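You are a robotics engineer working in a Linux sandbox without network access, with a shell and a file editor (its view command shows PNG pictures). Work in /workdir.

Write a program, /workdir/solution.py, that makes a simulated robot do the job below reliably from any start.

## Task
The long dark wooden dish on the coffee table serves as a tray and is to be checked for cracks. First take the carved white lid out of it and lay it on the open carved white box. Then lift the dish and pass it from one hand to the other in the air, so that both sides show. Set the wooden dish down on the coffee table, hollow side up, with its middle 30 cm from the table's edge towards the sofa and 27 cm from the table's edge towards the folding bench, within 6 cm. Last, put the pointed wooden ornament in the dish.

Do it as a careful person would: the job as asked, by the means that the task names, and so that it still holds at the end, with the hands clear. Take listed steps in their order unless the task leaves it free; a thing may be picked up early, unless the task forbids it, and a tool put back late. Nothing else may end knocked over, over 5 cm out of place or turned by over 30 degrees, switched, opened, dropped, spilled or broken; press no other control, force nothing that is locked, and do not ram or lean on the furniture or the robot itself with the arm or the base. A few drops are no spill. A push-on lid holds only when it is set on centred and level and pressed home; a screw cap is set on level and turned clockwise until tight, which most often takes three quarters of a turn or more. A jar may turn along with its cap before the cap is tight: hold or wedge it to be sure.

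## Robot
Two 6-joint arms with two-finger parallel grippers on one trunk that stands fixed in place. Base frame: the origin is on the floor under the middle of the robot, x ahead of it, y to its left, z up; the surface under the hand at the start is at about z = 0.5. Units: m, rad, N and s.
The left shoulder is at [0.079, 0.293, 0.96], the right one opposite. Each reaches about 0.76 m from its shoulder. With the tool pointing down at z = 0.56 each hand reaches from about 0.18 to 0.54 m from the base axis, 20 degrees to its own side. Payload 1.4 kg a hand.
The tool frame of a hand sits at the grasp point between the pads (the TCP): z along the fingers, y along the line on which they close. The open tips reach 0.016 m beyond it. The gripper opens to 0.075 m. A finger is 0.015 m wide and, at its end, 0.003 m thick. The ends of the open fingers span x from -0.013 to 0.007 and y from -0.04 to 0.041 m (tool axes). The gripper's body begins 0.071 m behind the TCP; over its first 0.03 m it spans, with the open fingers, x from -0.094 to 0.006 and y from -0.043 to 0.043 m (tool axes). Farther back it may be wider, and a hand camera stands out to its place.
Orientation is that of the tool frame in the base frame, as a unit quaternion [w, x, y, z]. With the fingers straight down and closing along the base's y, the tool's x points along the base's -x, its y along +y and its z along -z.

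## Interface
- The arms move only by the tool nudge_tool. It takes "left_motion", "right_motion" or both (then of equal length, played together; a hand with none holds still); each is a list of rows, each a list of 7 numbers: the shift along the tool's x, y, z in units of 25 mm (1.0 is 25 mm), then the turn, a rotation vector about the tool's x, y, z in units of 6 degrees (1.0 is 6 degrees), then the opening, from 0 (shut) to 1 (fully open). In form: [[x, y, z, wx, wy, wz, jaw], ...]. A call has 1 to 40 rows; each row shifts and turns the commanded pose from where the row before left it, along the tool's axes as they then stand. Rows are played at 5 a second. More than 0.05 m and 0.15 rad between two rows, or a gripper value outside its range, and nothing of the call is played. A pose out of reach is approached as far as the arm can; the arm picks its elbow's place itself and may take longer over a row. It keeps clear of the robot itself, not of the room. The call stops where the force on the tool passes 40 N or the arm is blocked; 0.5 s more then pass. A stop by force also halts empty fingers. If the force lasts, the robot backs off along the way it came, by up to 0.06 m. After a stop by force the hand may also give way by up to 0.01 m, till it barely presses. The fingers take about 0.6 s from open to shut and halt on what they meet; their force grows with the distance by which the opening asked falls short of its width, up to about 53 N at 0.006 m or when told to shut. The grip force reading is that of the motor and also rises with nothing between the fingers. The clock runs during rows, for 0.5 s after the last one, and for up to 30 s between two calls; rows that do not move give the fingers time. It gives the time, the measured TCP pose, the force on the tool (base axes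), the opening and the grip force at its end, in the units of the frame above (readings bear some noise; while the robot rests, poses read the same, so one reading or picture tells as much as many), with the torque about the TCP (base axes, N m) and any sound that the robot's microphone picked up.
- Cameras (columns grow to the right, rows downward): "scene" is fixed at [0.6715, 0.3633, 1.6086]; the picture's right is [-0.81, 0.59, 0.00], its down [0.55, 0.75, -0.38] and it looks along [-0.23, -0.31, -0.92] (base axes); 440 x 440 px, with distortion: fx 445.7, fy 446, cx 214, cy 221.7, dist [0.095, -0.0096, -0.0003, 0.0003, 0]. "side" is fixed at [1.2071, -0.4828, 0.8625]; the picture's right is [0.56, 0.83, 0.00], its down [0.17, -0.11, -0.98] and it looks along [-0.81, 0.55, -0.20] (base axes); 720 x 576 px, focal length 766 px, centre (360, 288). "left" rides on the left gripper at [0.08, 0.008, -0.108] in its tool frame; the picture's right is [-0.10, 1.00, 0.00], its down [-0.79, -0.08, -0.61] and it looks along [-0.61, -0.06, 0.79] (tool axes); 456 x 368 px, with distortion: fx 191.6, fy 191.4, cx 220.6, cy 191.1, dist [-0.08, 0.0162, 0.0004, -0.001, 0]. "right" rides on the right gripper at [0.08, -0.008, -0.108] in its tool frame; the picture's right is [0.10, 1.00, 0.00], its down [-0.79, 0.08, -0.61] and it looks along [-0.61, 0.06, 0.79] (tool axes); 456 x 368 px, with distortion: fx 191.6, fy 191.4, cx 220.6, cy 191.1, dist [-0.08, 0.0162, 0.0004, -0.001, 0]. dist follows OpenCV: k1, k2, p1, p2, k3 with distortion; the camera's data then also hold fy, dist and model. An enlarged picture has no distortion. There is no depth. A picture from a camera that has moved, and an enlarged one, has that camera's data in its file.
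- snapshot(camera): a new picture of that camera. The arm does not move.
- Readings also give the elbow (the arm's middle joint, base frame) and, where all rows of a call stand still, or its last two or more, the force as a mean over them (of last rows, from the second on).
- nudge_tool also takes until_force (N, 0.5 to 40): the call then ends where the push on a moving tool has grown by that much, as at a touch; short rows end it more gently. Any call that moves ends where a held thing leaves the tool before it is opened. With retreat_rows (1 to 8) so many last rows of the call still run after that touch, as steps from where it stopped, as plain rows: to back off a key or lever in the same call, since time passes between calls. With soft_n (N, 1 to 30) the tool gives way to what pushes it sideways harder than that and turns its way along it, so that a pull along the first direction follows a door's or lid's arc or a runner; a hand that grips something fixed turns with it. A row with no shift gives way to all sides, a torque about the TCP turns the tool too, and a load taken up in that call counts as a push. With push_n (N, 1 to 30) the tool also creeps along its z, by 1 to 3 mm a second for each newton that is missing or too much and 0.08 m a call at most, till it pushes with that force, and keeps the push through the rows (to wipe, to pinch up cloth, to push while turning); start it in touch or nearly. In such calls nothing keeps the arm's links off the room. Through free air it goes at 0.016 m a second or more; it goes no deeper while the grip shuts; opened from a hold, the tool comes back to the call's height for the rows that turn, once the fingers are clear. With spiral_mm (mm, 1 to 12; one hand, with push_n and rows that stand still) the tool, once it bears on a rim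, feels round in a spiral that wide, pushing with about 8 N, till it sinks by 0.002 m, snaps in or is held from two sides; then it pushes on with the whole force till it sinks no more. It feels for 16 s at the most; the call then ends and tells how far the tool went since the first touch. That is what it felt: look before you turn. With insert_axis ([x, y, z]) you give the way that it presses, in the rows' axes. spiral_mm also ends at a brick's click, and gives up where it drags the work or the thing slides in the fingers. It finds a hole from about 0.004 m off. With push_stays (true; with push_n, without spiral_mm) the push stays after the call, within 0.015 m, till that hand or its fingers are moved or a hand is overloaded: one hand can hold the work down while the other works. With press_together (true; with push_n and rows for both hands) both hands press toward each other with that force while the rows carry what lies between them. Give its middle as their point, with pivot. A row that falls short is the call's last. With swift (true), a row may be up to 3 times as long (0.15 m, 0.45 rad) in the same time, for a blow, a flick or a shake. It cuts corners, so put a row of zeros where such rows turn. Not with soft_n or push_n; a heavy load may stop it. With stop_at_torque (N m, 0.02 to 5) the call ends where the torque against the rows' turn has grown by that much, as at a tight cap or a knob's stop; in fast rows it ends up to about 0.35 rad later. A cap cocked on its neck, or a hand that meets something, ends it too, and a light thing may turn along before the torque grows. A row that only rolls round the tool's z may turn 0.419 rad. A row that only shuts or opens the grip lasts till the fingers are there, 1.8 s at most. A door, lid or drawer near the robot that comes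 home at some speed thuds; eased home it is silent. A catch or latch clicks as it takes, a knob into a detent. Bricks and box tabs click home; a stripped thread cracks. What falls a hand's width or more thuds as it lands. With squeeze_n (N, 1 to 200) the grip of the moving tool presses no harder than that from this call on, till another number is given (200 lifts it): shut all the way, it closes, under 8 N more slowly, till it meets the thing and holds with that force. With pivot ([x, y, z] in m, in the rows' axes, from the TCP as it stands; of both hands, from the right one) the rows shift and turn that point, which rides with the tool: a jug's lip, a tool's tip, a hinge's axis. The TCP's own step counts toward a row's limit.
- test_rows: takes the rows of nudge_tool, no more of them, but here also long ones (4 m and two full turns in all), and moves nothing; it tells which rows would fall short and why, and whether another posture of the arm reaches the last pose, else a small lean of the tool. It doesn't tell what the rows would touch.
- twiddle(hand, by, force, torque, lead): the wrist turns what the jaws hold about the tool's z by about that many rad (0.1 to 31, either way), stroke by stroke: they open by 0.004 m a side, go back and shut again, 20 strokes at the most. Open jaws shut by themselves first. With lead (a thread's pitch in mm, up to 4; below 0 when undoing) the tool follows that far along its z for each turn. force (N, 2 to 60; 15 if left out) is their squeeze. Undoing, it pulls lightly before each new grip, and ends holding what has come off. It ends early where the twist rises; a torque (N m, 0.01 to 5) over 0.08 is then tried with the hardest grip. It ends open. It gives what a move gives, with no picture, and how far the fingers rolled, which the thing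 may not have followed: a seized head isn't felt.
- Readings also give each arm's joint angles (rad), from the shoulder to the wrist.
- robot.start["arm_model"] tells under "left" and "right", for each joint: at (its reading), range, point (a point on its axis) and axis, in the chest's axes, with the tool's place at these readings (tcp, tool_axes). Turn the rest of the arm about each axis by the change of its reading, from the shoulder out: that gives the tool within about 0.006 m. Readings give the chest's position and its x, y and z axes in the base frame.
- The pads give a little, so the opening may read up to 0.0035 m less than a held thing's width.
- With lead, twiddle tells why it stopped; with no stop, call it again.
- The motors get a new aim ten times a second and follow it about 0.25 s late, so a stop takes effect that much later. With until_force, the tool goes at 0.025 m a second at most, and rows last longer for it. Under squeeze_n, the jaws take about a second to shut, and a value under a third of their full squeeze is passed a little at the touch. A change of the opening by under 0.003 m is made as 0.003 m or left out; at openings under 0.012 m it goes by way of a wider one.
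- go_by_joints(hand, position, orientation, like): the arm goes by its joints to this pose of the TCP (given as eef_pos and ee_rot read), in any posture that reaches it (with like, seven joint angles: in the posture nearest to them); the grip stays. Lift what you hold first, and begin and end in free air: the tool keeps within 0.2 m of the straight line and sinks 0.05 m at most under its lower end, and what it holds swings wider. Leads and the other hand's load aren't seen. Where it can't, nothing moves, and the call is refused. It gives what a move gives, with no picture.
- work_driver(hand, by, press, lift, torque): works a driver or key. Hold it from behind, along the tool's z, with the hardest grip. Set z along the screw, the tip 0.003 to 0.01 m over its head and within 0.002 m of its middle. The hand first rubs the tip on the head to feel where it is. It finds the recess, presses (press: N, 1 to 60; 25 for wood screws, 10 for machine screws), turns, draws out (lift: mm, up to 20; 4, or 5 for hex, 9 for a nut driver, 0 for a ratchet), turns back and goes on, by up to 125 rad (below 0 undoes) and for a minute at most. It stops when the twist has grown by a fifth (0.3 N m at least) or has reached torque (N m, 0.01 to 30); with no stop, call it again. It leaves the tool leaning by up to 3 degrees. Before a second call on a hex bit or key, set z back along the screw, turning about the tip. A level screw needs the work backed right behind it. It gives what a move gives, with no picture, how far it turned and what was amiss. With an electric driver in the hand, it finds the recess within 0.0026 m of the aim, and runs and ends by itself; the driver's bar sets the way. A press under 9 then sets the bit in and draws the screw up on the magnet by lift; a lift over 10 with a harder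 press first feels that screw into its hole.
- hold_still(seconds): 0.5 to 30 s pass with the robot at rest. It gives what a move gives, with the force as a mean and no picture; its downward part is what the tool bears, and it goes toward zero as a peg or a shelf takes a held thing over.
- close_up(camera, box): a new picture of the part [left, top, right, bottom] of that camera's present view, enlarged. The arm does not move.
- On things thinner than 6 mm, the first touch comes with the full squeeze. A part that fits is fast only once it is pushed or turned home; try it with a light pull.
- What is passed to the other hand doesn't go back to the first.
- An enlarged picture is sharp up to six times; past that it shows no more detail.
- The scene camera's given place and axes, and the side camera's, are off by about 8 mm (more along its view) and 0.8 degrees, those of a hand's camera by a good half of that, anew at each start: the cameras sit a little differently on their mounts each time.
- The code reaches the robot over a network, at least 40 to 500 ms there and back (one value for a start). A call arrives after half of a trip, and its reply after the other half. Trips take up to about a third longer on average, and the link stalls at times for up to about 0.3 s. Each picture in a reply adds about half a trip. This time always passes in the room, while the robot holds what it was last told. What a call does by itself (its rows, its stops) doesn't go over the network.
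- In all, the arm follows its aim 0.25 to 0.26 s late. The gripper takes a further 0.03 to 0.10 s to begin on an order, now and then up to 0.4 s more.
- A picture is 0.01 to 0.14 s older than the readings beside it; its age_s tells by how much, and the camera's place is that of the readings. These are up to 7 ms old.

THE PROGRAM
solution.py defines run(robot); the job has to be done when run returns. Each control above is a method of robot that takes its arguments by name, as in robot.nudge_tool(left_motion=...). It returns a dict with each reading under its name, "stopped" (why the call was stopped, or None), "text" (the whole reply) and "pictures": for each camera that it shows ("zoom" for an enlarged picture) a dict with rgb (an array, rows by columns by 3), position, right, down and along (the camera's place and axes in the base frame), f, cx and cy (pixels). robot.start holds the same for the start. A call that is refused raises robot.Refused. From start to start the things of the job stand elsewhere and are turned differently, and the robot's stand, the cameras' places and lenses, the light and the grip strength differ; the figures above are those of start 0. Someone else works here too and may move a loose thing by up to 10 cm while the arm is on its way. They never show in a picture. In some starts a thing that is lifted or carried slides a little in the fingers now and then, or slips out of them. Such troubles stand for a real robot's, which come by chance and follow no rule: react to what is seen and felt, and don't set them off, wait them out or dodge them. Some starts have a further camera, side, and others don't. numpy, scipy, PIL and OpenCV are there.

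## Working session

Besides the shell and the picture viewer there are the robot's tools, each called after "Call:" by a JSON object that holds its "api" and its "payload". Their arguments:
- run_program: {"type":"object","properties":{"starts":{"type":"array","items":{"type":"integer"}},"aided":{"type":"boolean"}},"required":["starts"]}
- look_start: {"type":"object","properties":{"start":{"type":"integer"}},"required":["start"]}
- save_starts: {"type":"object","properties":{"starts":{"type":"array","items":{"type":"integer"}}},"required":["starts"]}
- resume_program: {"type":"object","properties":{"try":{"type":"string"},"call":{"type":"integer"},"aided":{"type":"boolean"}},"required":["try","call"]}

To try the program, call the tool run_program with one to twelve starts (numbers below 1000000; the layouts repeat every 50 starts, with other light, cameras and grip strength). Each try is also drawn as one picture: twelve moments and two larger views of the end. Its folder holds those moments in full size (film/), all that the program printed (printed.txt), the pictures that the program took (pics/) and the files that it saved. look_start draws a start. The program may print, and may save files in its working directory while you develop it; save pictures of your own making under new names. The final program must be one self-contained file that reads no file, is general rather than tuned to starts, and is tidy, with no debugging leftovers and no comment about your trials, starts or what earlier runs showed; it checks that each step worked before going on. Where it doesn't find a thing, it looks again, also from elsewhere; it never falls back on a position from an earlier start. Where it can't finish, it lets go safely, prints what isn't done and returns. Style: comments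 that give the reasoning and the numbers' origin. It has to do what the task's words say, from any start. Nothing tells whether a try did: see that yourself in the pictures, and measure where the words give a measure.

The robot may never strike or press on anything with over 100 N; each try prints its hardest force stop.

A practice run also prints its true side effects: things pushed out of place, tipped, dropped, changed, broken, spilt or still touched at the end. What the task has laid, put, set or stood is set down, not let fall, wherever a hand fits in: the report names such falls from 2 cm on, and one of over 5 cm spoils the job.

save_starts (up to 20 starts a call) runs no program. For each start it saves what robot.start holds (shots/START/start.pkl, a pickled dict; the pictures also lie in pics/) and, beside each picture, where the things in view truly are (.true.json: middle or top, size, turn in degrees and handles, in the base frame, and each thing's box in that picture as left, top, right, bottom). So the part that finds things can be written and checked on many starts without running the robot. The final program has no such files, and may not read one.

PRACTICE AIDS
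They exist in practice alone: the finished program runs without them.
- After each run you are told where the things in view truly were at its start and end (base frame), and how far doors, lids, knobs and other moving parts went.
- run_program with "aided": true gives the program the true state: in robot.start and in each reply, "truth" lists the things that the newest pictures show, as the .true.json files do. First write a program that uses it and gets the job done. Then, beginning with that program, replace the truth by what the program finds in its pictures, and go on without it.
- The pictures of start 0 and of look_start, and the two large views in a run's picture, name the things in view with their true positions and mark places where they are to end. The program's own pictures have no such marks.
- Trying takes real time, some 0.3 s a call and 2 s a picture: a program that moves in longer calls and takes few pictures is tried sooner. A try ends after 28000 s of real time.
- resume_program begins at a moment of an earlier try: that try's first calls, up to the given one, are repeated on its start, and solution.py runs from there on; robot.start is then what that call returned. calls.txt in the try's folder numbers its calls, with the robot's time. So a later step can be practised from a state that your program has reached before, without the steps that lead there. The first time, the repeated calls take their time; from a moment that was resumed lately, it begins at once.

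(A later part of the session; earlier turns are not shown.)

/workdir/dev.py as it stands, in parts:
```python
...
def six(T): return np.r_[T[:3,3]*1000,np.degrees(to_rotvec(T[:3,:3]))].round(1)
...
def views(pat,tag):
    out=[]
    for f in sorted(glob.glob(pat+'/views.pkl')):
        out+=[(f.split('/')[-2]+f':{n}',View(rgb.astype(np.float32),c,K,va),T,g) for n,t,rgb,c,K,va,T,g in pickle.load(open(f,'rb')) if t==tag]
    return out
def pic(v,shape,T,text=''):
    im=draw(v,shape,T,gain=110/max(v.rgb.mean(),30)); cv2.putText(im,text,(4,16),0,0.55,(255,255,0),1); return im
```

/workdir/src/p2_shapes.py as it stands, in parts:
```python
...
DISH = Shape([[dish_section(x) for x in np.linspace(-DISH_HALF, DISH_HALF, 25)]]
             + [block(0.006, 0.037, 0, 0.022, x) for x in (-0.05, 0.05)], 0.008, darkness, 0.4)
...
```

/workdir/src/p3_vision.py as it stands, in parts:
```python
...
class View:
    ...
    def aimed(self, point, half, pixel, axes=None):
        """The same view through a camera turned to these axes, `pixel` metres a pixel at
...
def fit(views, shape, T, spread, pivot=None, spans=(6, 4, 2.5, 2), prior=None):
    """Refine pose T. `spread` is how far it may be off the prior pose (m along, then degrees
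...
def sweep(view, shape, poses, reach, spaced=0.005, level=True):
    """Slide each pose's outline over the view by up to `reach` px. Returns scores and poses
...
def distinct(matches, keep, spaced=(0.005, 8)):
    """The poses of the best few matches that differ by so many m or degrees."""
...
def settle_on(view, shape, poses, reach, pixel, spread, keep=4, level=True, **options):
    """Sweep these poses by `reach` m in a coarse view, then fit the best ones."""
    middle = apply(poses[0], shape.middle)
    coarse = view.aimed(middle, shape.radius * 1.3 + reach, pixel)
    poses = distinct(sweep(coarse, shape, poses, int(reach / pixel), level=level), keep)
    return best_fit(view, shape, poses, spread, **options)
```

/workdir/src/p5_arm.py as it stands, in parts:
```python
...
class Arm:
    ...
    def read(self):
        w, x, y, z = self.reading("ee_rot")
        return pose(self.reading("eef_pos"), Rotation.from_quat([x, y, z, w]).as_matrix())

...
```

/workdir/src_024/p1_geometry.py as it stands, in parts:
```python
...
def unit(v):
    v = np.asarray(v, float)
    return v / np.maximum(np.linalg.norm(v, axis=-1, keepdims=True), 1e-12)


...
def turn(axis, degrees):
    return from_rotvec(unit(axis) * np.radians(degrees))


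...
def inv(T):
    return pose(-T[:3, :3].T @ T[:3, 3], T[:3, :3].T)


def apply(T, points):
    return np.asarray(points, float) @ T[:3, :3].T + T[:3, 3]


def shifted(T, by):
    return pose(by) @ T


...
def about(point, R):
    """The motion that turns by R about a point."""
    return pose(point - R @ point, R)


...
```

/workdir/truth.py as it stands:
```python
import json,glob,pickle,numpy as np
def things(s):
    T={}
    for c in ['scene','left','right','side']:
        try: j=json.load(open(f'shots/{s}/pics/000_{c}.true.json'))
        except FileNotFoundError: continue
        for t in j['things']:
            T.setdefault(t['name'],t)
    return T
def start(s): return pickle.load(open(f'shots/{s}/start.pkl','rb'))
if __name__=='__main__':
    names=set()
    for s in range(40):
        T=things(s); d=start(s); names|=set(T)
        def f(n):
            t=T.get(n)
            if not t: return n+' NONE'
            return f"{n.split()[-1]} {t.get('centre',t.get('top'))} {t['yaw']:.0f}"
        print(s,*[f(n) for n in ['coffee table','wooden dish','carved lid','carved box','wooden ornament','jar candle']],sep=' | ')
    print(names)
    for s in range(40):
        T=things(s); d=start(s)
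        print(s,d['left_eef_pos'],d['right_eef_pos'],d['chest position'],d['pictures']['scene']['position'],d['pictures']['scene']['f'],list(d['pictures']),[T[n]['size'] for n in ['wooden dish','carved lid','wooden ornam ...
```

```bash
cd /workdir; cat src/p3_vision.py; cat t24.py; cat dev.py
```

```text
# --------------------------------------------------------------------------------------
# Vision: the known shapes are matched to the edges in a picture.
# --------------------------------------------------------------------------------------

class View:
    """A picture without distortion, with its camera's pose."""

    def __init__(self, rgb, camera, K, valid=None):
        self.rgb, self.camera, self.K = rgb, camera, K
        self.valid = np.ones(rgb.shape[:2], np.uint8) if valid is None else valid
        self.eye = camera[:3, 3]
        self._features = {}

    @staticmethod
    def of(picture):
        axes = np.column_stack([picture["right"], picture["down"], picture["along"]])
        camera = pose(picture["position"], Rotation.from_matrix(axes).as_matrix())
        K = np.array([[picture["f"], 0, picture["cx"]],
                      [0, picture.get("fy", picture["f"]), picture["cy"]], [0, 0, 1]])
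        rgb, valid = np.asarray(picture["rgb"], np.uint8), None
        if picture.get("dist") is not None:
            dist = np.asarray(picture["dist"], float)
            valid = cv2.undistort(np.full(rgb.shape[:2], 255, np.uint8), K, dist) // 255
            rgb = cv2.undistort(rgb, K, dist)
        return View(rgb.astype(np.float32), camera, K, valid)

    def placed(self, camera):
        return View(self.rgb, camera, self.K, self.valid)

    def depth(self, points):
        return (np.asarray(points) - self.eye) @ self.camera[:3, 2]

    def project(self, points):
        v = (np.asarray(points) - self.eye) @ self.camera[:3, :3] @ self.K.T
        return v[..., :2] / np.maximum(v[..., 2:], 1e-3)

    def ray(self, uv):
        return unit(self.camera[:3, :3] @ np.linalg.solve(self.K, [uv[0], uv[1], 1.0]))

    def at_height(self, uv, z):
        ray = self.ray(uv)
        return self.eye + ray * (z - self.eye[2]) / ray[2]

    def feature(self, kind):
        if kind not in self._features:
            self._features[kind] = kind(self.rgb).astype(np.float32)
        return self._features[kind]

    def cover(self, shape, T):
        """The pixels that a shape at pose T covers."""
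        mask = np.zeros(self.valid.shape, np.uint8)
        corners = apply(T, shape.corners)
        ahead = self.depth(corners) > 0.01
        uv = np.round(np.clip(self.project(corners), -4000, 4000) * 16).astype(np.int32)
        for face in shape.faces:
            if ahead[face].all():
                cv2.fillPoly(mask, [uv[face]], 1, shift=4)
        return mask

    def hide(self, shape, T, margin=3):
        """Leave out what lies behind a shape, and a margin of so many pixels."""
        grown = cv2.dilate(self.cover(shape, T), np.ones((2 * margin + 1,) * 2, np.uint8))
        self.valid = self.valid * (1 - grown)

    def aimed(self, point, half, pixel, axes=None):
        """The same view through a camera turned to these axes, `pixel` metres a pixel at
        `point`. Looking straight down, a level thing looks alike wherever it stands."""
        if axes is None:
            axes = axes_from(point - self.eye, self.camera[:3, 1])
        v = (point - self.eye) @ axes
        f, n = v[2] / pixel, int(half / pixel)
        K = np.array([[f, 0, n - f * v[0] / v[2]], [0, f, n - f * v[1] / v[2]], [0, 0, 1]])
        H = self.K @ self.camera[:3, :3].T @ axes @ np.linalg.inv(K)
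        shrink = pixel * self.K[0, 0] / max(self.depth(point), 0.05)
        rgb = cv2.GaussianBlur(self.rgb, (0, 0), 0.4 * shrink) if shrink > 1.3 else self.rgb
        size, flags = (2 * n + 1,) * 2, cv2.INTER_LINEAR | cv2.WARP_INVERSE_MAP
        valid = cv2.warpPerspective(self.valid * 255, H, size, flags=flags) // 255
        rows, cols = np.indices(size)
        valid *= H[2, 0] * cols + H[2, 1] * rows + H[2, 2] > 0
        rgb = cv2.warpPerspective(rgb, H, size, flags=flags, borderMode=cv2.BORDER_REPLICATE)
        return View(rgb, pose(self.eye, axes), K, valid)


def frame_on(view, point, half):
    """The box of pixels, shaped like the picture, that shows `half` m round a point."""
    size = np.array(view.valid.shape[::-1])
    share = np.clip(2 * half * view.K[0, 0] / max(view.depth(point), 0.05) / size.min(), 1 / 6, 1)
    corner = np.clip(view.project(point) - share * size / 2, 0, size * (1 - share))
    return [int(v) for v in (*corner, *(corner + share * size))]


def sample(image, uv):
    return map_coordinates(image, [uv[..., 1], uv[..., 0]], order=0, cval=0)


def outline(view, shape, T):
    """The shape's edge points that show in a view: their places in the shape's frame,
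    their pixels, and the picture's direction in which the shape's feature falls."""
    to_eye = unit(apply(inv(T), view.eye) - shape.points)
    a, b = np.sum(to_eye * shape.face_a, axis=1), np.sum(to_eye * shape.face_b, axis=1)
    marked = shape.falls.any(axis=1)
    # The contour runs where a face turned to the eye meets one turned away.
    chosen = np.where(marked, a > 0.1, a * b < 0)
    own, marked = shape.points[chosen], marked[chosen]
    points = apply(T, own)
    uv = view.project(points)
    along = unit(view.project(apply(T, own + 1e-4 * shape.tangents[chosen])) - uv)
    normal = np.column_stack([-along[:, 1], along[:, 0]])
    mask = view.cover(shape, T).astype(float)
    side = sample(mask, uv - 1.8 * normal) - sample(mask, uv + 1.8 * normal)
    falls = view.project(apply(T, own + 1e-4 * shape.falls[chosen])) - uv
    side = np.where(marked, np.sign(np.sum(falls * normal, axis=1)), side)
    keep = (side != 0) & (view.depth(points) > 0.03)
    keep &= (sample(view.valid, uv + 2 * normal) > 0) & (sample(view.valid, uv - 2 * normal) > 0)
    return own[keep], uv[keep], (normal * side[:, None])[keep]


def find_steps(view, shape, uv, normal, span):
    """Along each normal, the offset (px) of the best step, and its height; 1 is the usual."""
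    offsets = np.arange(-span - 2, span + 2.1, 0.5)
    along = np.column_stack([normal[:, 1], -normal[:, 0]])
    lines = uv[:, None] + offsets[None, :, None] * normal[:, None]

    def drop(kind):
        profile = np.mean([map_coordinates(view.feature(kind), (lines + a * along[:, None]).T[::-1],
                                           order=1, mode="nearest").T for a in (-2, -1, 0, 1, 2)], axis=0)
        # 6 turns the slope of a step blurred over about 3 px back into the step's height.
        return -6 * gaussian_filter1d(profile, 1.6, axis=1, order=1) * sample(view.valid, lines)

    slope = drop(shape.feature) / shape.step
    if shape.shading:
        slope = np.hypot(np.maximum(slope, 0), shape.shading * drop(lightness))
    liked = np.sqrt(np.maximum(slope, 0)) * np.exp(-0.5 * (offsets / (1.2 * span)) ** 2)
    liked[:, 1:-1] *= (slope[:, 1:-1] >= slope[:, :-2]) & (slope[:, 1:-1] >= slope[:, 2:])
    best = np.argmax(liked[:, 2:-2], axis=1) + 2
    rows = np.arange(len(uv))
    before, peak, after = slope[rows, best - 1], slope[rows, best], slope[rows, best + 1]
    fraction = np.clip(0.5 * (before - after) / np.minimum(before - 2 * peak + after, -1e-9), -1, 1)
    return offsets[best] + 0.5 * fraction, peak * (liked[rows, best] > 0)


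class Fit:
    """A fitted pose, the share of the visible edge points that met an edge, and their count."""

    def __init__(self, T, share, count):
        self.T, self.share, self.count = T, share, count


def fit(views, shape, T, spread, pivot=None, spans=(6, 4, 2.5, 2), prior=None):
    """Refine pose T. `spread` is how far it may be off the prior pose (m along, then degrees
    about, the base axes through the pivot); that holds what the picture leaves open."""
    prior = T if prior is None else prior
    pivot = prior[:3, 3] if pivot is None else pivot
    stiffness = 1 / np.r_[spread[:3], np.radians(spread[3:])] ** 2
    share = count = 0
    for span in spans:
        seen = []
        for view in views:
            points, uv, normal = outline(view, shape, T)
            if len(points):
                offset, height = find_steps(view, shape, uv, normal, span)
                weight = np.clip(height - 0.3, 0, 1)
                seen.append((view, points, uv + offset[:, None] * normal, normal, weight))
        count = sum(len(s[1]) for s in seen)
        if count < 8:
            return Fit(T, 0.0, count)
        for _ in range(4):
            errors, slopes, weights = [], [], []
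            for view, points, target, normal, weight in seen:
                world = apply(T, points)
                uv = view.project(world)
                moves = [np.broadcast_to(a, world.shape) for a in (X, Y, Z)]
                moves += [np.cross(a, world - pivot) for a in (X, Y, Z)]
                slopes.append(np.column_stack([np.sum((view.project(world + 1e-5 * m) - uv) * normal,
                                                      axis=1) / 1e-5 for m in moves]))
                errors.append(np.sum((target - uv) * normal, axis=1))
                weights.append(weight)
            error, J, weight = np.concatenate(errors), np.vstack(slopes), np.concatenate(weights)
            share = np.mean(weight * np.exp(-0.5 * (error / 1.3) ** 2))
            # Neighbouring points err alike, so all of them count as 60 readings of 1 px at most.
            weight = weight / (1 + (error / (0.35 * span)) ** 2) * min(1, 60 / count)
            motion = T @ inv(prior)
            strayed = np.r_[apply(motion, pivot) - pivot, to_rotvec(motion[:3, :3])]
            step = np.linalg.solve(J.T @ (J * weight[:, None]) + np.diag(stiffness),
                                   J.T @ (error * weight) - stiffness * strayed)
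            T = shifted(about(pivot, from_rotvec(step[3:])) @ T, step[:3])
    return Fit(T, share, count)


def peaks(score, count, radius):
    """The highest places (value, column, row) of a map, at least `radius` px apart."""
    score, found = score.copy(), []
    for _ in range(count):
        _, value, _, place = cv2.minMaxLoc(score)
        found.append((value, *place))
        cv2.circle(score, place, radius, -9.0, -1)
    return found


def falling(image):
    """The way in which an image falls. Only the direction counts, once a step is about 1 high."""
    image = cv2.GaussianBlur(image, (0, 0), 1.1)
    fall = -np.dstack([cv2.Sobel(image, cv2.CV_32F, 1, 0), cv2.Sobel(image, cv2.CV_32F, 0, 1)]) / 8
    return fall / (np.linalg.norm(fall, axis=2, keepdims=True) + 1 / 3)


def doubled(v):
    """Vectors with their angles doubled, which makes opposite ones alike."""
    x, y = v[..., 0], v[..., 1]
    return np.stack([x * x - y * y, 2 * x * y], axis=-1) / (np.hypot(x, y)[..., None] + 1e-6)


def sweep(view, shape, poses, reach, spaced=0.005, level=True):
    """Slide each pose's outline over the view by up to `reach` px. Returns scores and poses
    of matches `spaced` m apart: moved level to the match, or else across the view."""
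    fall = falling(view.feature(shape.feature) / shape.step)
    if shape.shading:
        fall = np.dstack([fall, doubled(falling(view.feature(lightness) * shape.shading))])
    valid = cv2.erode(view.valid, np.ones((3, 3), np.uint8)).astype(np.float32)
    fall, valid = (cv2.copyMakeBorder(a, *(reach,) * 4, cv2.BORDER_CONSTANT)
                   for a in (fall * valid[..., None], valid))
    whole = View(view.rgb, view.camera, view.K)
    found = []
    for T in poses:
        _, uv, normal = outline(whole, shape, T)
        if len(uv) < 8:
            continue
        uv = np.round(uv).astype(int)
        (left, top), (right, bottom) = uv.min(axis=0), uv.max(axis=0)
        template = np.zeros((bottom - top + 1, right - left + 1, fall.shape[2]), np.float32)
        ways = np.hstack([normal, doubled(normal)]) if shape.shading else normal
        np.add.at(template, (uv[:, 1] - top, uv[:, 0] - left), ways / len(uv))
        window = np.s_[top:bottom + 2 * reach + 1, left:right + 2 * reach + 1]
        score = cv2.matchTemplate(fall[window], template, cv2.TM_CCORR)
        # A match that is partly hidden is judged by the part that shows, down to a half.
        shown = cv2.matchTemplate(valid[window], np.linalg.norm(template[..., :2], axis=2), cv2.TM_CCORR)
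        middle = apply(T, shape.middle)
        radius = int(spaced * view.K[0, 0] / view.depth(middle)) + 1
        for value, col, row in peaks(score / np.maximum(shown, 0.5), 3, radius):
            there = view.project(middle) + (col - reach, row - reach)
            if level:
                place = view.at_height(there, middle[2])
            else:
                place = view.eye + view.ray(there) * np.linalg.norm(middle - view.eye)
            found.append((value, shifted(T, place - middle)))
    return found


def distinct(matches, keep, spaced=(0.005, 8)):
    """The poses of the best few matches that differ by so many m or degrees."""
    best = []
    for _, T in sorted(matches, key=lambda match: -match[0]):
        if len(best) < keep and all(np.any(np.greater(apart(T, other), spaced)) for other in best):
            best.append(T)
    return best


def best_fit(view, shape, poses, spread, **options):
    fits = [fit([view], shape, T, spread, **options) for T in poses]
    return max(fits, key=lambda f: f.share, default=Fit(np.eye(4), 0.0, 0))


def spun(T, step, full):
    """T turned about the vertical in steps, up to the angle at which the shape repeats."""
    return [about(T[:3, 3], turn(Z, a)) @ T for a in np.arange(0, full, step)]


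def tilts(angle):
    """No turn, and turns by an angle towards six sides."""
    return [np.eye(3)] + [turn(turn(Z, side) @ X, angle) for side in range(0, 360, 60)]


def within_table(table, points, margin=0.0):
    own = apply(inv(table), points)
    return np.hypot(own[..., 0] / (TABLE_HALF[0] + margin), own[..., 1] / (TABLE_HALF[1] + margin)) < 1


# How far a thing that stands on the table may be off its guess in the fixed camera's
# view: anywhere along the table, but level to the camera's own error of 0.8 degrees.
STANDING = (0.03, 0.03, 0.004, 0.8, 0.8, 20)


def find_table(view):
    guess = on_table(0.45, 0.1, TABLE_Z)  # only the middle of a search 0.4 m each way
    plan = view.aimed(guess[:3, 3], 0.9, 0.008, DOWN)
    poses = distinct(sweep(plan, TABLE, [guess @ pose(R=turn(Z, a)) for a in range(-24, 25, 4)], 50), 3)
    return best_fit(view, TABLE, poses, (0.05, 0.05, 0.012, 0.5, 0.5, 10), spans=(8, 5, 3, 2))


def candidates(view, table, shape, T, step, full, pixel, keep=3):
    """Likely places on the table for a shape that lies like T, turned any way. A tall thing
    looks different from place to place, so the top is searched in six tiles."""
    matches, reach = [], 0.18
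    for x, y in product((-0.15, 0.15), (-0.31, 0, 0.31)):
        there = shifted(T, np.r_[apply(table, (x, y, 0))[:2] - T[:2, 3], 0])
        if view.depth(there[:3, 3]) > 0.1 and view.eye[2] > there[2, 3] + 0.15:
            plan = view.aimed(apply(there, shape.middle), reach + 1.5 * shape.radius, pixel, DOWN)
            matches += sweep(plan, shape, spun(there, step, full), int(reach / pixel), 0.05)
    matches = [match for match in matches if within_table(table, match[1][:3, 3], 0.02)]
    return distinct(matches, keep, (0.05, 360))


def seen_on(view, shape, T, kind):
    """A feature's values in all pixels that a shape covers."""
    return view.feature(kind)[view.cover(shape, T) * view.valid > 0]


def yellow_spots(view, table, usual, keep=4):
    """Places over the table that are yellower than usual, the clearest first."""
    middle, pixel = table[:3, 3] + 0.06 * Z, 0.004
    plan = view.aimed(middle, TABLE_HALF[1] + 0.05, pixel, DOWN)
    excess = np.clip(plan.feature(yellowness) - usual, 0, 0.08) * plan.cover(TABLE, table) * plan.valid
    score = cv2.GaussianBlur(excess, (0, 0), 2.5) - cv2.GaussianBlur(excess, (0, 0), 12)
    return [plan.at_height((col, row), middle[2]) for _, col, row in peaks(score, keep, 18)]


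def settle_on(view, shape, poses, reach, pixel, spread, keep=4, level=True, **options):
    """Sweep these poses by `reach` m in a coarse view, then fit the best ones."""
    middle = apply(poses[0], shape.middle)
    coarse = view.aimed(middle, shape.radius * 1.3 + reach, pixel)
    poses = distinct(sweep(coarse, shape, poses, int(reach / pixel), level=level), keep)
    return best_fit(view, shape, poses, spread, **options)
# consistency of first and second hand look, for a shape
exec(open('dev.py').read())
import truth
from multiprocessing import Pool
cv2.setNumThreads(1)
name=sys.argv[1]; shape={'ornament':ORNAMENT,'dish':DISH,'lid':LID}[name]
S=[]
FLIP=about(0.004*X,turn(Z,180))
for d in sorted(glob.glob('runs/018_*')+glob.glob('runs/024_*')):
    s=int(re.search(r'start(\d+)',d).group(1)); t=truth.things(s)['wooden ornament']; vs=views(d,name); n=0
    for a,b in zip(vs,vs[1:]):
        if int(b[0].split(':')[1])-int(a[0].split(':')[1])==2 and n<(2 if name=='dish' else 1):
            if name=='ornament' and (np.linalg.norm(a[3][:2,3]-t['centre'][:2])>.04 or s==0): continue
            S.append((a,b,t)); n+=1
def sight(v,guess,reach,slack):
    middle=apply(guess,shape.middle); towards=unit(middle-v.eye)
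    poses=[shifted(about(middle,turn(Z,a))@guess,towards*d) for a in (-slack,0,slack) for d in np.linspace(-.6,.6,5)*reach]
    return settle_on(v,shape,poses,reach,max(.0009,shape.radius/100),(reach/3,)*3+(slack/2,)*3,keep=10,level=False,prior=guess,pivot=apply(v.camera,(0,0,.134)))
def one(x):
    global BAL
    (ta,va,Ta,ga),(tb,vb,Tb,gb),t=x; out=[]; corr=ga@inv(Ta)
    if name=='ornament' and abs((heading(ga)-t['yaw']+180)%360-180)>90: ga=ga@FLIP
    for BAL in (0,.5,.75,1):
        f=sight(va,ga,.045,6); g=sight(vb,corr@f.T,.02,3); P=apply(inv(ga),apply(va.camera,(0,0,.134))) if name=='dish' else shape.middle
        out.append((f.share,g.share,*(apply(inv(corr@f.T)@g.T,P)-P)*1000,*(apply(inv(ga)@f.T,P)-P)*1000))
    return out
with Pool(2) as p: R=np.array(p.map(one,S))
for k in range(4): print((0,.5,.75,1)[k],'share min',R[:,k,:2].min(0).round(2),'med',np.median(R[:,k,:2],0).round(2),'2nd-1st rms',np.sqrt((R[:,k,2:5]**2).mean(0)).round(1),'max',np.abs(R[:,k,2:5]).max(0).round(),'1st-guess rms',np.sqrt((R[:,k,5:]**2).mean(0)).round(1))
if len(sys.argv)>2:
    for x,r in zip(S,R): print(x[0][0][4:].ljust(12),r[0,2:].round(),r[2,2:].round())
import pickle,glob,mont,re,time,sys
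for f in sorted(glob.glob('src/p[1-4]*.py')): exec(open(f).read())
np.set_printoptions(precision=4,suppress=True,linewidth=170)
def toolview(l):
    v=View.of(l[2]); p,R=l[3][l[1]]; return View(v.rgb,inv(pose(p,R))@v.camera,v.K,v.valid)
def draw(v,shape,T,im=None,col=(0,255,0),gain=1.5):
    im=np.clip(v.rgb*gain,0,255).astype(np.uint8) if im is None else im
    for p in outline(v,shape,T)[1]: cv2.circle(im,tuple(np.round(p*8).astype(int)),6,col,-1,shift=3)
    return im
def six(T): return np.r_[T[:3,3]*1000,np.degrees(to_rotvec(T[:3,:3]))].round(1)
def true_pose(t):
    c=t['centre']; z=t['foot_top_z'][0]
    if t['name']=='carved lid': z=t['foot_top_z'][1]-LID_HIGH
    return on_table(c[0],c[1],z,t['yaw'])
def views(pat,tag):
    out=[]
    for f in sorted(glob.glob(pat+'/views.pkl')):
        out+=[(f.split('/')[-2]+f':{n}',View(rgb.astype(np.float32),c,K,va),T,g) for n,t,rgb,c,K,va,T,g in pickle.load(open(f,'rb')) if t==tag]
    return out
def pic(v,shape,T,text=''):
    im=draw(v,shape,T,gain=110/max(v.rgb.mean(),30)); cv2.putText(im,text,(4,16),0,0.55,(255,255,0),1); return im
```

```bash
cd /workdir; for d in runs/018_* runs/024_* runs/027_*; do echo "$d"; sed -n '/STEP pass/,/show /p' $d/dbg.txt | grep -A1 "left sees dish" | grep -v "^--" | paste - - | sed 's/left sees dish//; s/\[[0-9]*\]//g' | cut -c1-170 | head -2; done
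```

```text
runs/018_start0
  [ 2.1  3.4 -4.2] [ 15.3  -4.9 -28.6] 0.80 79	    offset [-16.    8.6  10.6] skew [-3.6  4.2 -1.7]
  [-1.6  0.3 -0.6] [-1.   3.2 -2. ] 0.82 63	    offset [-15.7   3.2  13.7] skew [-3.1  5.2 -0.4]
runs/018_start1
  [3.6 3.4 1.3] [-25.9   3.4   8.3] 0.60 71	    offset [ 12.3  -3.4 -15.6] skew [4.9 1.2 0.7]
  [ 0.4  1.5 -1.9] [-2.1  5.4 -0.2] 0.52 84	    offset [ 11.2 -10.6 -17.5] skew [ 6.2 -0.9  0.9]
runs/018_start20
  [ 0.8  1.  -1.3] [ 2.  -2.6  5.6] 0.68 87	    offset [ 19.7 -12.7   3. ] skew [ 1.1 -1.2 -0.8]
  [-0.2 -0.6  0.1] [ 1.5  1.4 -1.7] 0.58 87	    offset [ 18.7 -14.1   5.8] skew [ 0.4 -1.1 -0.8]
runs/018_start3
runs/018_start36
  [0.1 2.  1.1] [-24.2 -12.8  11.3] 0.74 73	    offset [24.2  9.5 -5.5] skew [1.9 0.9 0.9]
  [-1.8  0.1 -0.9] [-6.1 -1.8  3.8] 0.61 91	    offset [29.8  8.6 -8.7] skew [ 1.5 -0.4  2.3]
runs/018_start4
  [-3.1  2.6 -4. ] [  0.4 -15.8  -5.2] 0.63 83	    offset [-11.3 -12.1   7.2] skew [ 1.2 -5.1  2.4]
  [0.2 0.4 0.1] [-5.4 -4.3 -2.1] 0.48 99	    offset [-6.1 -7.5  8.7] skew [ 1.6 -5.   2.3]
runs/024_start11
  [-4.2 -1.3  2.3] [-16.2 -18.8  30.7] 0.84 64	    offset [ 26.5   0.8 -23.9] skew [ 2.7 -1.3  4. ]
  [ 0.8 -0.1  0.5] [ 0.1  3.3 -1.4] 0.73 69	    offset [ 26.8  -1.  -22.9] skew [ 2.5 -2.   3.4]
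runs/024_start12
  [ 5.  -0.7 -3.2] [12.2 -3.8  2. ] 0.60 88	    offset [-8.4  7.6 -4.6] skew [ 0.5 -1.8 -5.7]
  [-0.2 -0.   0.5] [6.5 9.8 0.6] 0.56 82	    offset [-14.7  -1.5  -5.1] skew [ 0.5 -1.4 -5.4]
runs/024_start2
  [ 0.5 -1.8 -0.1] [ 0.9 -3.2  9.2] 0.66 72	    offset [-11.9   5.   -7.4] skew [-0.8  0.4 -1.7]
  [0.6 0.4 0.1] [ 4.5 -1.5  0.7] 0.69 82	    offset [-16.5   7.1  -9.3] skew [-0.1  0.6 -1.7]
runs/024_start25
  [-1.1 -0.1 -0.9] [ -1.5 -29.    4. ] 0.84 76	    offset [ 3.6 19.1 -2.5] skew [0.4 1.1 0.7]
  [-0.2 -0.3 -0.3] [ 5.3  1.7 -1.6] 0.74 69	    offset [-1.6 16.8 -0.4] skew [0.8 1.4 0.7]
runs/024_start27
  [ 5.6 -1.1 -3.2] [13.7 -9.3 17.8] 0.70 79	    offset [ -1.2  16.3 -20.9] skew [-0.9  1.5 -6.3]
  [0.3 0.3 0.2] [-0.2  0.1  0.5] 0.76 85	    offset [ -1.5  17.2 -22.4] skew [-1.3  1.3 -6.5]
runs/024_start5
  [-2.9  0.4  2. ] [-4.1 -6.8 22.5] 0.66 77	    offset [ -6.2   6.5 -18. ] skew [-2.   1.4  2.6]
  [0.8 0.5 0.3] [0.9 1.3 1.4] 0.57 91	    offset [ -7.    6.1 -20.9] skew [-1.1  1.7  2.6]
runs/024_start6
  [-0.3 -1.6 -0.1] [  0.3 -17.7   2.7] 0.57 79	    offset [4.5 9.3 0.2] skew [-1.2  0.2 -1. ]
  [ 0.4  0.7 -0.1] [ 2.3 -2.9  0.2] 0.63 84	    offset [ 1.4 12.4 -1.5] skew [-0.4  0.  -0.8]
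runs/024_start7
  [ 1.3 -1.7 -0.2] [-12.4  -5.2  25.1] 0.61 79	    offset [ -1.9  -5.1 -25.2] skew [-0.1  0.4 -2.1]
  [ 0.9  0.8 -0.2] [-3.2  2.9 -0. ] 0.62 88	    offset [  0.4  -7.6 -27.2] skew [ 1.1  0.2 -2.2]
runs/024_start8
  [2.9 2.  0.9] [ -0.1   2.  -13. ] 0.66 78	    offset [-10.3  -4.8   5.3] skew [ 3.5  1.  -0. ]
  [0.6 0.1 0.1] [0.3 4.5 0.3] 0.51 89	    offset [-10.5  -8.8   4.2] skew [ 4.   1.2 -0.3]
runs/024_start9
  [ 4.2 -2.5  2.5] [-17.1  19.   30.9] 0.62 70	    offset [ 23.4  18.9 -34. ] skew [ 1.5  3.6 -3.8]
  [1.1 0.1 0. ] [ 5.3  3.9 -1.5] 0.65 81	    offset [ 18.1  15.8 -34. ] skew [ 2.5  3.8 -4.4]
runs/027_start14
  [-2.1 -0.3  1.5] [  5.7 -14.7  20.7] 0.58 81	    offset [  4.7   0.3 -16.4] skew [-1.8  1.1  1.5]
  [0.4 0.7 0.2] [1.6 1.8 1.5] 0.49 86	    offset [  2.8  -1.1 -19.1] skew [-1.1  1.2  1.8]
runs/027_start19
  [ 6.3 -0.2  0. ] [  5.5   4.1 -18.5] 0.63 80	    offset [ 3.4 14.3 13.8] skew [ 1.1  1.5 -6. ]
  [ 0.4 -0.2  0.4] [ 5.2  5.1 -0.3] 0.60 92	    offset [-1.5 10.1 14.2] skew [ 1.1  1.9 -6.3]
runs/027_start25
  [-1.3 -0.7 -1.2] [ -5.9 -27.   10. ] 0.62 83	    offset [ 9.3 16.7 -7.1] skew [-1.2 -1.4  0.7]
  [ 0.3 -0.3  0.6] [ 3.   2.5 -1.2] 0.58 96	    offset [ 6.8 15.6 -5.6] skew [-1.3 -0.7  0.5]
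runs/027_start27
  [ 1.4 -2.5 -4. ] [ 16.2 -24.2   1.2] 0.51 94	    offset [-5.  21.3  0.4] skew [-0.5 -2.9 -3.9]
  [-0.6 -2.8  0.6] [ 3.3 -0.   6.7] 0.56 70	    offset [-5.6 21.6 -2.2] skew [-2.6 -1.8 -5.5]
runs/027_start29
  [-1.3 -3.9 -0.6] [-13.7 -13.5  43.4] 0.74 77	    offset [ 10.4  -5.3 -36.5] skew [-3.4  0.  -2.3]
  [ 0.7 -0.2 -0.4] [-1.9  1.  -0.6] 0.68 79	    offset [ 12.   -6.2 -36.6] skew [-3.  -0.2 -2.9]
runs/027_start3
  [ 3.4 -1.7 -3.4] [22.2 -7.1 20.1] 0.72 92	    offset [-10.2  -8.9 -19.2] skew [-1.2 -1.8 -4.6]
  [-1.5 -0.5  0.2] [-1.1 -1.6  2. ] 0.65 91	    offset [ -8.6  -8.1 -19.5] skew [-2.  -1.9 -3.2]
runs/027_start30
  [ 1.2 -1.9 -1.5] [ -4.3 -14.3   3.6] 0.61 83	    offset [  6.6 -13.3  -3.1] skew [-0.3 -0.8 -2.5]
  [0.8 0.3 0.1] [0.4 1.9 0.1] 0.59 88	    offset [  6.2 -14.5  -4.6] skew [ 0.5 -0.6 -2.8]
runs/027_start33
  [ 3.7 -0.2 -1.2] [  8.4 -15.1 -19.3] 0.70 78	    offset [-3.3  0.6 12.5] skew [ 3.  -0.3 -2.5]
  [ 1.  -0.   0.4] [ 3.7  0.8 -2.2] 0.76 89	    offset [-6.5  1.1 13.5] skew [ 3.8  0.3 -3. ]
runs/027_start34
  [3.4 6.6 3.1] [-14.   52.9 -22.5] 0.38 78	    offset [ -4.9 -55.   10.9] skew [ 7.1  2.9 -2.4]
  [-0.  -1.2  0. ] [ 1.6 -2.6 10.3] 0.14 79	 SETBACK the dish is not seen where it was
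runs/027_start7
  [-0.2 -5.  -0.6] [ -6.2 -10.8  29.9] 0.61 80	    offset [ -1.6  -4.2 -22.9] skew [-3.4  0.5 -3.7]
  [ 0.4  0.9 -0.1] [-0.2  0.4  0.5] 0.67 89	    offset [ -2.3  -4.5 -24.9] skew [-2.5  0.2 -3.3]
```

```bash
cd /workdir; cat > t26.py <<'E'
exec(open('dev.py').read())
vs=[x for x in views('runs/027_start34','dish') if x[0].endswith(':59')]
t,v,T,guess=vs[0]
shape=DISH; reach=.045; slack=5
middle=apply(guess,shape.middle); towards=unit(middle-v.eye); piv=apply(v.camera,(0,0,.134))
out=[]
for reach,rolls in ((.045,(0,)),(.06,(0,)),(.06,(-5,0,5))):
    poses=[shifted(about(middle,turn(Z,a)@turn(guess[:3,1],r))@guess,towards*d) for a in (-slack,0,slack) for r in rolls for d in np.linspace(-.6,.6,5)*reach]
    coarse=v.aimed(middle,shape.radius*1.3+reach,shape.radius/100)
    m=sweep(coarse,shape,poses,int(reach/(shape.radius/100)),level=False)
    print(len(m),sorted([round(a,2) for a,_ in m])[::-1][:10])
    P=distinct(m,30)
    fits=[fit([v],shape,T,(reach/3,)*3+(slack/2,)*3,prior=guess,pivot=piv) for T in P]
    for k,f in sorted(enumerate(fits),key=lambda f:-f[1].share)[:6]: print('  ',k,round(f.share,2),f.count,((f.T-guess)[:3,3]*1000).round(),six(f.T@inv(guess))[3:])
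    f=max(fits,key=lambda f:f.share); out.append(pic(v,shape,f.T))
out.append(pic(v,shape,guess,'guess'))
cv2.imwrite('v/a.png',cv2.resize(np.vstack([np.hstack(out[:2]),np.hstack(out[2:])]),None,fx=1.5,fy=1.5)[...,::-1])
E
python t26.py; grep -n "DISH = \|DISH=" -A3 src/p2_shapes.py; sed -n 1,80p src/p2_shapes.py
```

```text
45 [0.31, 0.31, 0.31, 0.31, 0.31, 0.31, 0.3, 0.3, 0.3, 0.3]
   14 0.4 76 [-12.  53. -24.] [3.3 6.2 3.2]
   25 0.38 78 [-14.  53. -23.] [3.4 6.6 3.2]
   9 0.38 78 [-14.  53. -23.] [3.4 6.5 3.2]
   26 0.38 77 [-13.  54. -23.] [3.5 6.5 3.2]
   10 0.38 78 [-14.  53. -23.] [3.4 6.5 3.2]
   6 0.38 78 [-14.  53. -23.] [3.4 6.5 3.2]
45 [0.32, 0.32, 0.31, 0.31, 0.31, 0.31, 0.31, 0.31, 0.31, 0.31]
   20 0.41 79 [ -4.  62. -27.] [3.1 5.1 2.4]
   26 0.41 83 [  9.  69. -31.] [4.6 6.2 2.9]
   10 0.41 79 [ -4.  62. -27.] [3.1 4.9 2.4]
   16 0.41 80 [ -3.  63. -28.] [3.2 4.9 2.4]
   11 0.4 79 [ -4.  62. -27.] [3.1 4.8 2.4]
   3 0.4 79 [ -4.  62. -27.] [3.1 4.9 2.4]
135 [0.35, 0.34, 0.34, 0.34, 0.34, 0.32, 0.32, 0.32, 0.32, 0.32]
   21 0.4 79 [ -4.  62. -27.] [3.1 4.9 2.4]
   26 0.4 78 [ -6.  59. -27.] [3.  5.2 2.5]
   12 0.4 78 [ -6.  61. -26.] [3.1 5.3 2.3]
   29 0.4 81 [ -4.  62. -27.] [3.1 4.9 2.4]
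   22 0.4 80 [ -5.  61. -27.] [3.1 5.3 2.4]
   5 0.39 78 [ -6.  59. -27.] [2.9 5.1 2.5]
109:LID_IN_DISH = 0.033  # height of the plate's underside over the table
110-LID = Shape([block(LID_HALF, LID_HALF, 0, LID_HIGH)], 0.004, whiteness, 0.35).marked(
111-    diamonds(0.0045, 0.013, 0.021, 0.0038, 0) + diamonds(0.0205, 0.026, 0.031, 0.0038, 22.5))
112-
--
138:DISH = Shape([[dish_section(x) for x in np.linspace(-DISH_HALF, DISH_HALF, 25)]]
139-             + [block(0.006, 0.037, 0, 0.022, x) for x in (-0.05, 0.05)], 0.008, darkness, 0.4)
140-
141-ORNAMENT_HALF = 0.015  # half its thickness, along y


# --------------------------------------------------------------------------------------
# Shapes. All dimensions were measured in enlarged pictures from several sides. Each
# shape's frame has its origin in the middle of its foot, z up and x along its length.
# --------------------------------------------------------------------------------------

def whiteness(rgb):
    """The carved stone is the only thing on the table that gives back much blue."""
    return np.log(rgb[..., 2] + 12)


def greyness(rgb):
    """Grey fingers against brown carpet or wood, however they are lit."""
    return np.log((rgb[..., 2] + 10) / (rgb[..., 0] + 10))


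def darkness(rgb):
    """The dish lacks the brown of table and carpet; a white gleam on it hardly counts."""
    return -np.log(np.maximum(rgb[..., 0] - 0.7 * rgb[..., 2], 0) + 10)


def hue_and_paleness(rgb):
    """Worked out in linear light, where a white gleam adds to all colours alike and so
    leaves the hue as it is. The table's hue is about 0.07, the ornament's 0.14."""
    red, green, blue = np.moveaxis((cv2.GaussianBlur(rgb, (0, 0), 0.8) / 255) ** 2.2, -1, 0)
    hue = (green - 0.17 * red - 0.83 * blue) / (np.maximum(red - blue, 0) + 0.25 * red + 0.004)
    return np.clip(hue, 0, 0.3), np.minimum(blue / (red + 0.002), 0.6)


def woodiness(rgb):
    """The table top is a redder and deeper brown than the carpet."""
    hue, paleness = hue_and_paleness(rgb)
    return -hue - 0.5 * paleness


def yellowness(rgb):
    """The ornament's wood is yellower than the table and deeper in colour than the carpet."""
    hue, paleness = hue_and_paleness(rgb)
    coloured = np.clip((0.5 - paleness) / 0.15, 0, 1)  # the hue of a grey is only noise
    return hue * coloured - 0.5 * np.clip(paleness - 0.13, 0, 0.3)


def lightness(rgb):
    return np.log(rgb[..., 1] + 12)


class Shape:
    """A mesh with points along its edges. `feature` is a picture quantity that is higher on
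    the thing than around it, typically by `step`. If that is faint, a step of lightness
    counts as well, up or down, by the factor `shading`."""

    def __init__(self, lofts, spacing, feature=None, step=0.0, shading=0.0):
        self.feature, self.step, self.shading, self.spacing = feature, step, shading, spacing
        self.corners, self.faces, self._edges = np.zeros((0, 3)), [], []
        for rings in lofts:
            self._add_loft(np.asarray(rings, float))
        self.middle = (self.corners.min(axis=0) + self.corners.max(axis=0)) / 2
        self.radius = np.linalg.norm(self.corners - self.middle, axis=1).max()
        self._spread_points()

    def _add_loft(self, rings):
        """A closed body through rings with equally many corners."""
        index = len(self.corners) + np.arange(rings[..., 0].size).reshape(rings.shape[:2])
        self.corners = np.vstack([self.corners, rings.reshape(-1, 3)])
        faces = [index[0, ::-1], index[-1]]
        for a, b in zip(index, index[1:]):
            faces += list(np.column_stack([a, np.roll(a, -1), np.roll(b, -1), b]))
        self.faces += faces
        beside = {}
        for face in faces:
            ring = self.corners[face]
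            normal = unit(np.cross(ring, np.roll(ring, -1, axis=0)).sum(axis=0))
            for ends in zip(face, np.roll(face, -1)):
                beside.setdefault(tuple(sorted(ends)), []).append(normal)
        self._edges += [(*self.corners[list(ends)], *normals, np.zeros(3))
                        for ends, normals in beside.items()]

    def marked(self, polygons):
        """Add lines on an upward face that are darker on their left: openings, if anticlockwise."""
```

```bash
cd /workdir; cat > t27.py <<'E'
# dish looks with different shading
exec(open('dev.py').read())
from multiprocessing import Pool
cv2.setNumThreads(1)
shape=DISH; S=[]
which=int(sys.argv[1])
for d in sorted(glob.glob('runs/018_*')+glob.glob('runs/024_*')+glob.glob('runs/027_*')):
    vs=views(d,'dish'); P=[(a,b) for a,b in zip(vs,vs[1:]) if int(b[0].split(':')[1])-int(a[0].split(':')[1])==2]
    P=[p for p in P if (p[0][3][2,3]>.6)==bool(which)]
    if P: S.append(P[0])
def sight(v,guess,reach,slack):
    middle=apply(guess,shape.middle); towards=unit(middle-v.eye)
    poses=[shifted(about(middle,turn(Z,a))@guess,towards*d) for a in (-slack,0,slack) for d in np.linspace(-.6,.6,5)*reach]
    return settle_on(v,shape,poses,reach,max(.0009,shape.radius/100),(reach/3,)*3+(slack/2,)*3,keep=10,level=False,prior=guess,pivot=apply(v.camera,(0,0,.134)))
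SH=eval(sys.argv[2])
def one(x):
    (ta,va,Ta,ga),(tb,vb,Tb,gb)=x; out=[]; corr=ga@inv(Ta)
    for shape.shading in SH:
        f=sight(va,ga,.045,5); g=sight(vb,corr@f.T,.015,2); P=apply(inv(ga),apply(va.camera,(0,0,.134)))
        out.append((f.share,g.share,*(apply(inv(corr@f.T)@g.T,P)-P)*1000,*(apply(inv(ga)@f.T,P)-P)*1000))
    return out
with Pool(2) as p: R=np.array(p.map(one,S))
for k in range(len(SH)): print(SH[k],'share min',R[:,k,:2].min(0).round(2),'med',np.median(R[:,k,:2],0).round(2),'2nd-1st rms',np.sqrt((R[:,k,2:5]**2).mean(0)).round(1),'max',np.abs(R[:,k,2:5]).max(0).round(),'1st-guess rms',np.sqrt((R[:,k,5:]**2).mean(0)).round(1))
for x,r in zip(S,R): print(x[0][0].ljust(15),*[f"{q[0]:.2f} {q[1]:.2f} {q[5:].round()}".ljust(28) for q in r])
E
time python t27.py 1 "(0,1.5,3,5)"; grep -n "^ORNAMENT =" -A4 src/p2_shapes.py
```

```text
0 share min [0.38 0.14] med [0.63 0.61] 2nd-1st rms [3.6 2.9 2. ] max [11.  6.  3.] 1st-guess rms [15.1 14.  16.6]
1.5 share min [0.46 0.21] med [0.79 0.71] 2nd-1st rms [3.9 3.5 4.4] max [11.  8.  9.] 1st-guess rms [13.6 11.3 17.3]
3 share min [0.57 0.33] med [0.86 0.76] 2nd-1st rms [2.9 4.  5.3] max [ 7. 11. 12.] 1st-guess rms [14.  11.2 17.5]
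5 share min [0.62 0.42] med [0.89 0.79] 2nd-1st rms [2.7 4.  4.9] max [ 7.  9. 11.] 1st-guess rms [13.8 11.3 17.6]
018_start0:59   0.78 0.75 [  8. -22. -20.]   0.86 0.82 [  7. -23. -20.]   0.90 0.86 [  9. -23. -19.]   0.91 0.82 [  8. -23. -19.]  
018_start1:54   0.63 0.52 [-13.   8.  18.]   0.77 0.70 [-13.   8.  18.]   0.84 0.75 [-13.   8.  18.]   0.86 0.78 [-14.   8.  18.]  
018_start20:56  0.68 0.58 [ 1. -5.  9.]      0.78 0.66 [ 1. -5.  9.]      0.84 0.72 [ 0. -5.  9.]      0.88 0.76 [ 0. -6.  8.]     
018_start36:60  0.73 0.61 [-20.  14.  16.]   0.80 0.69 [-20.  14.  16.]   0.85 0.76 [-20.  14.  16.]   0.89 0.79 [-20.  14.  16.]  
018_start4:57   0.63 0.48 [ 4. -8. -3.]      0.81 0.63 [ 4. -8. -3.]      0.86 0.73 [ 4. -8. -3.]      0.90 0.77 [ 4. -8. -3.]     
024_start11:56  0.84 0.72 [-20.  15.  24.]   0.94 0.78 [-20.  15.  25.]   0.97 0.83 [-20.  16.  26.]   0.97 0.84 [-20.  16.  25.]  
024_start12:56  0.60 0.56 [ -1. -15.   4.]   0.67 0.67 [  0. -13.   4.]   0.70 0.66 [ 2. -9. 10.]      0.76 0.65 [  5. -10.  10.]  
024_start2:58   0.66 0.69 [-5. -1.  8.]      0.81 0.80 [-5. -1.  8.]      0.88 0.86 [-5. -1.  8.]      0.91 0.88 [-4. -1.  8.]     
024_start25:62  0.84 0.74 [-24.  -7.   3.]   0.94 0.81 [-24.  -7.   4.]   0.95 0.85 [-24.  -6.   5.]   0.95 0.86 [-24.  -6.   5.]  
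024_start27:63  0.69 0.76 [-20. -23.  13.]   0.79 0.83 [-15. -15.  24.]   0.82 0.87 [-15. -16.  23.]   0.87 0.89 [-16. -18.  21.]  
024_start5:55   0.66 0.57 [-7.  1. 18.]      0.82 0.72 [-6.  1. 18.]      0.88 0.76 [-8.  1. 18.]      0.88 0.78 [-7.  1. 18.]     
024_start6:54   0.57 0.63 [-13. -11.   0.]   0.76 0.77 [-13. -11.  -0.]   0.87 0.80 [-14. -12.  -0.]   0.90 0.83 [-14. -12.  -0.]  
024_start7:54   0.61 0.62 [-17.   4.  25.]   0.79 0.76 [-17.   3.  25.]   0.86 0.81 [-17.   4.  25.]   0.90 0.82 [-18.   4.  25.]  
024_start8:61   0.66 0.52 [-2. -6. -6.]      0.84 0.66 [-2. -6. -6.]      0.93 0.72 [-2. -6. -6.]      0.95 0.76 [-2. -6. -6.]     
024_start9:58   0.62 0.65 [ 18. -20.  33.]   0.69 0.64 [ 4. -4. 16.]      0.81 0.69 [ 4. -4. 16.]      0.83 0.71 [ 4. -4. 16.]     
027_start14:55  0.58 0.49 [ 6. 11. 17.]      0.75 0.68 [ 7. 12. 17.]      0.86 0.76 [ 6. 12. 17.]      0.89 0.79 [ 6. 12. 17.]     
027_start19:61  0.63 0.60 [ -4. -10. -15.]   0.73 0.76 [ -4. -10. -15.]   0.77 0.79 [ -4. -10. -15.]   0.80 0.81 [ -4. -10. -15.]  
027_start25:57  0.62 0.59 [-22.  -5.   8.]   0.79 0.65 [-21.  -7.   6.]   0.87 0.75 [-21.  -6.   7.]   0.88 0.80 [-21.  -6.   7.]  
027_start27:56  0.50 0.56 [ -1. -28.   0.]   0.78 0.61 [-13. -10.  17.]   0.84 0.61 [-12. -10.  17.]   0.86 0.64 [-12. -10.  17.]  
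027_start29:56  0.74 0.68 [-23.   6.  35.]   0.87 0.78 [-24.   7.  36.]   0.89 0.82 [-24.   7.  37.]   0.90 0.84 [-24.   7.  36.]  
027_start3:59   0.72 0.65 [ -2. -21.  20.]   0.82 0.71 [ -2. -22.  20.]   0.86 0.70 [ -1. -22.  20.]   0.89 0.71 [ -2. -22.  20.]  
027_start30:58  0.61 0.59 [-14.  -8.   2.]   0.78 0.70 [-16.  -7.   3.]   0.87 0.76 [-17.  -7.   3.]   0.90 0.78 [-17.  -7.   3.]  
027_start33:54  0.70 0.76 [-10. -21. -14.]   0.83 0.81 [-10. -21. -14.]   0.90 0.83 [-10. -21. -14.]   0.93 0.84 [-10. -21. -14.]  
027_start34:59  0.38 0.14 [34. 19. -8.]      0.46 0.21 [ 16.  -4. -26.]   0.57 0.33 [ 21.  -2. -28.]   0.62 0.42 [ 16.  -3. -30.]  
027_start7:55   0.61 0.67 [19. -3. 21.]      0.78 0.78 [19. -3. 22.]      0.87 0.82 [20. -3. 22.]      0.89 0.83 [20. -3. 22.]     
146:ORNAMENT = Shape([[[(x, y, z) for x, z in ORNAMENT_PROFILE]
147-                   for y in (-ORNAMENT_HALF, ORNAMENT_HALF)]], 0.004, yellowness, 0.035, 4.0)
148-MIRRORED = about(0.006 * X, turn(Z, 180))  # so turned, its belly and point fill the same room
149-
150-
real	0m23.867s
user	0m44.774s
sys	0m0.609s
```

```bash
cd /workdir; cat > t26.py <<'E'
exec(open('dev.py').read())
shape=DISH
def sight(v,guess,reach,slack):
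    middle=apply(guess,shape.middle); towards=unit(middle-v.eye)
    poses=[shifted(about(middle,turn(Z,a))@guess,towards*d) for a in (-slack,0,slack) for d in np.linspace(-.6,.6,5)*reach]
    return settle_on(v,shape,poses,reach,max(.0009,shape.radius/100),(reach/3,)*3+(slack/2,)*3,keep=10,level=False,prior=guess,pivot=apply(v.camera,(0,0,.134)))
rows=[]
for run,n in (('027_start34',59),('024_start9',58),('027_start27',56)):
    t,v,T,guess=[x for x in views('runs/'+run,'dish') if x[0].endswith(f':{n}')][0]
    out=[np.clip(v.rgb*110/v.rgb.mean()*1.5,0,255).astype(np.uint8)]
    for shape.shading in (0,3):
        f=sight(v,guess,.045,5); out.append(pic(v,shape,f.T,f'{shape.shading} {f.share:.2f}'))
    rows.append(np.hstack([o[:250,120:400] for o in out]))
cv2.imwrite('v/a.png',cv2.resize(np.vstack(rows),None,fx=1.8,fy=1.8)[...,::-1])
E
python t26.py
```

```text
(no output)
```

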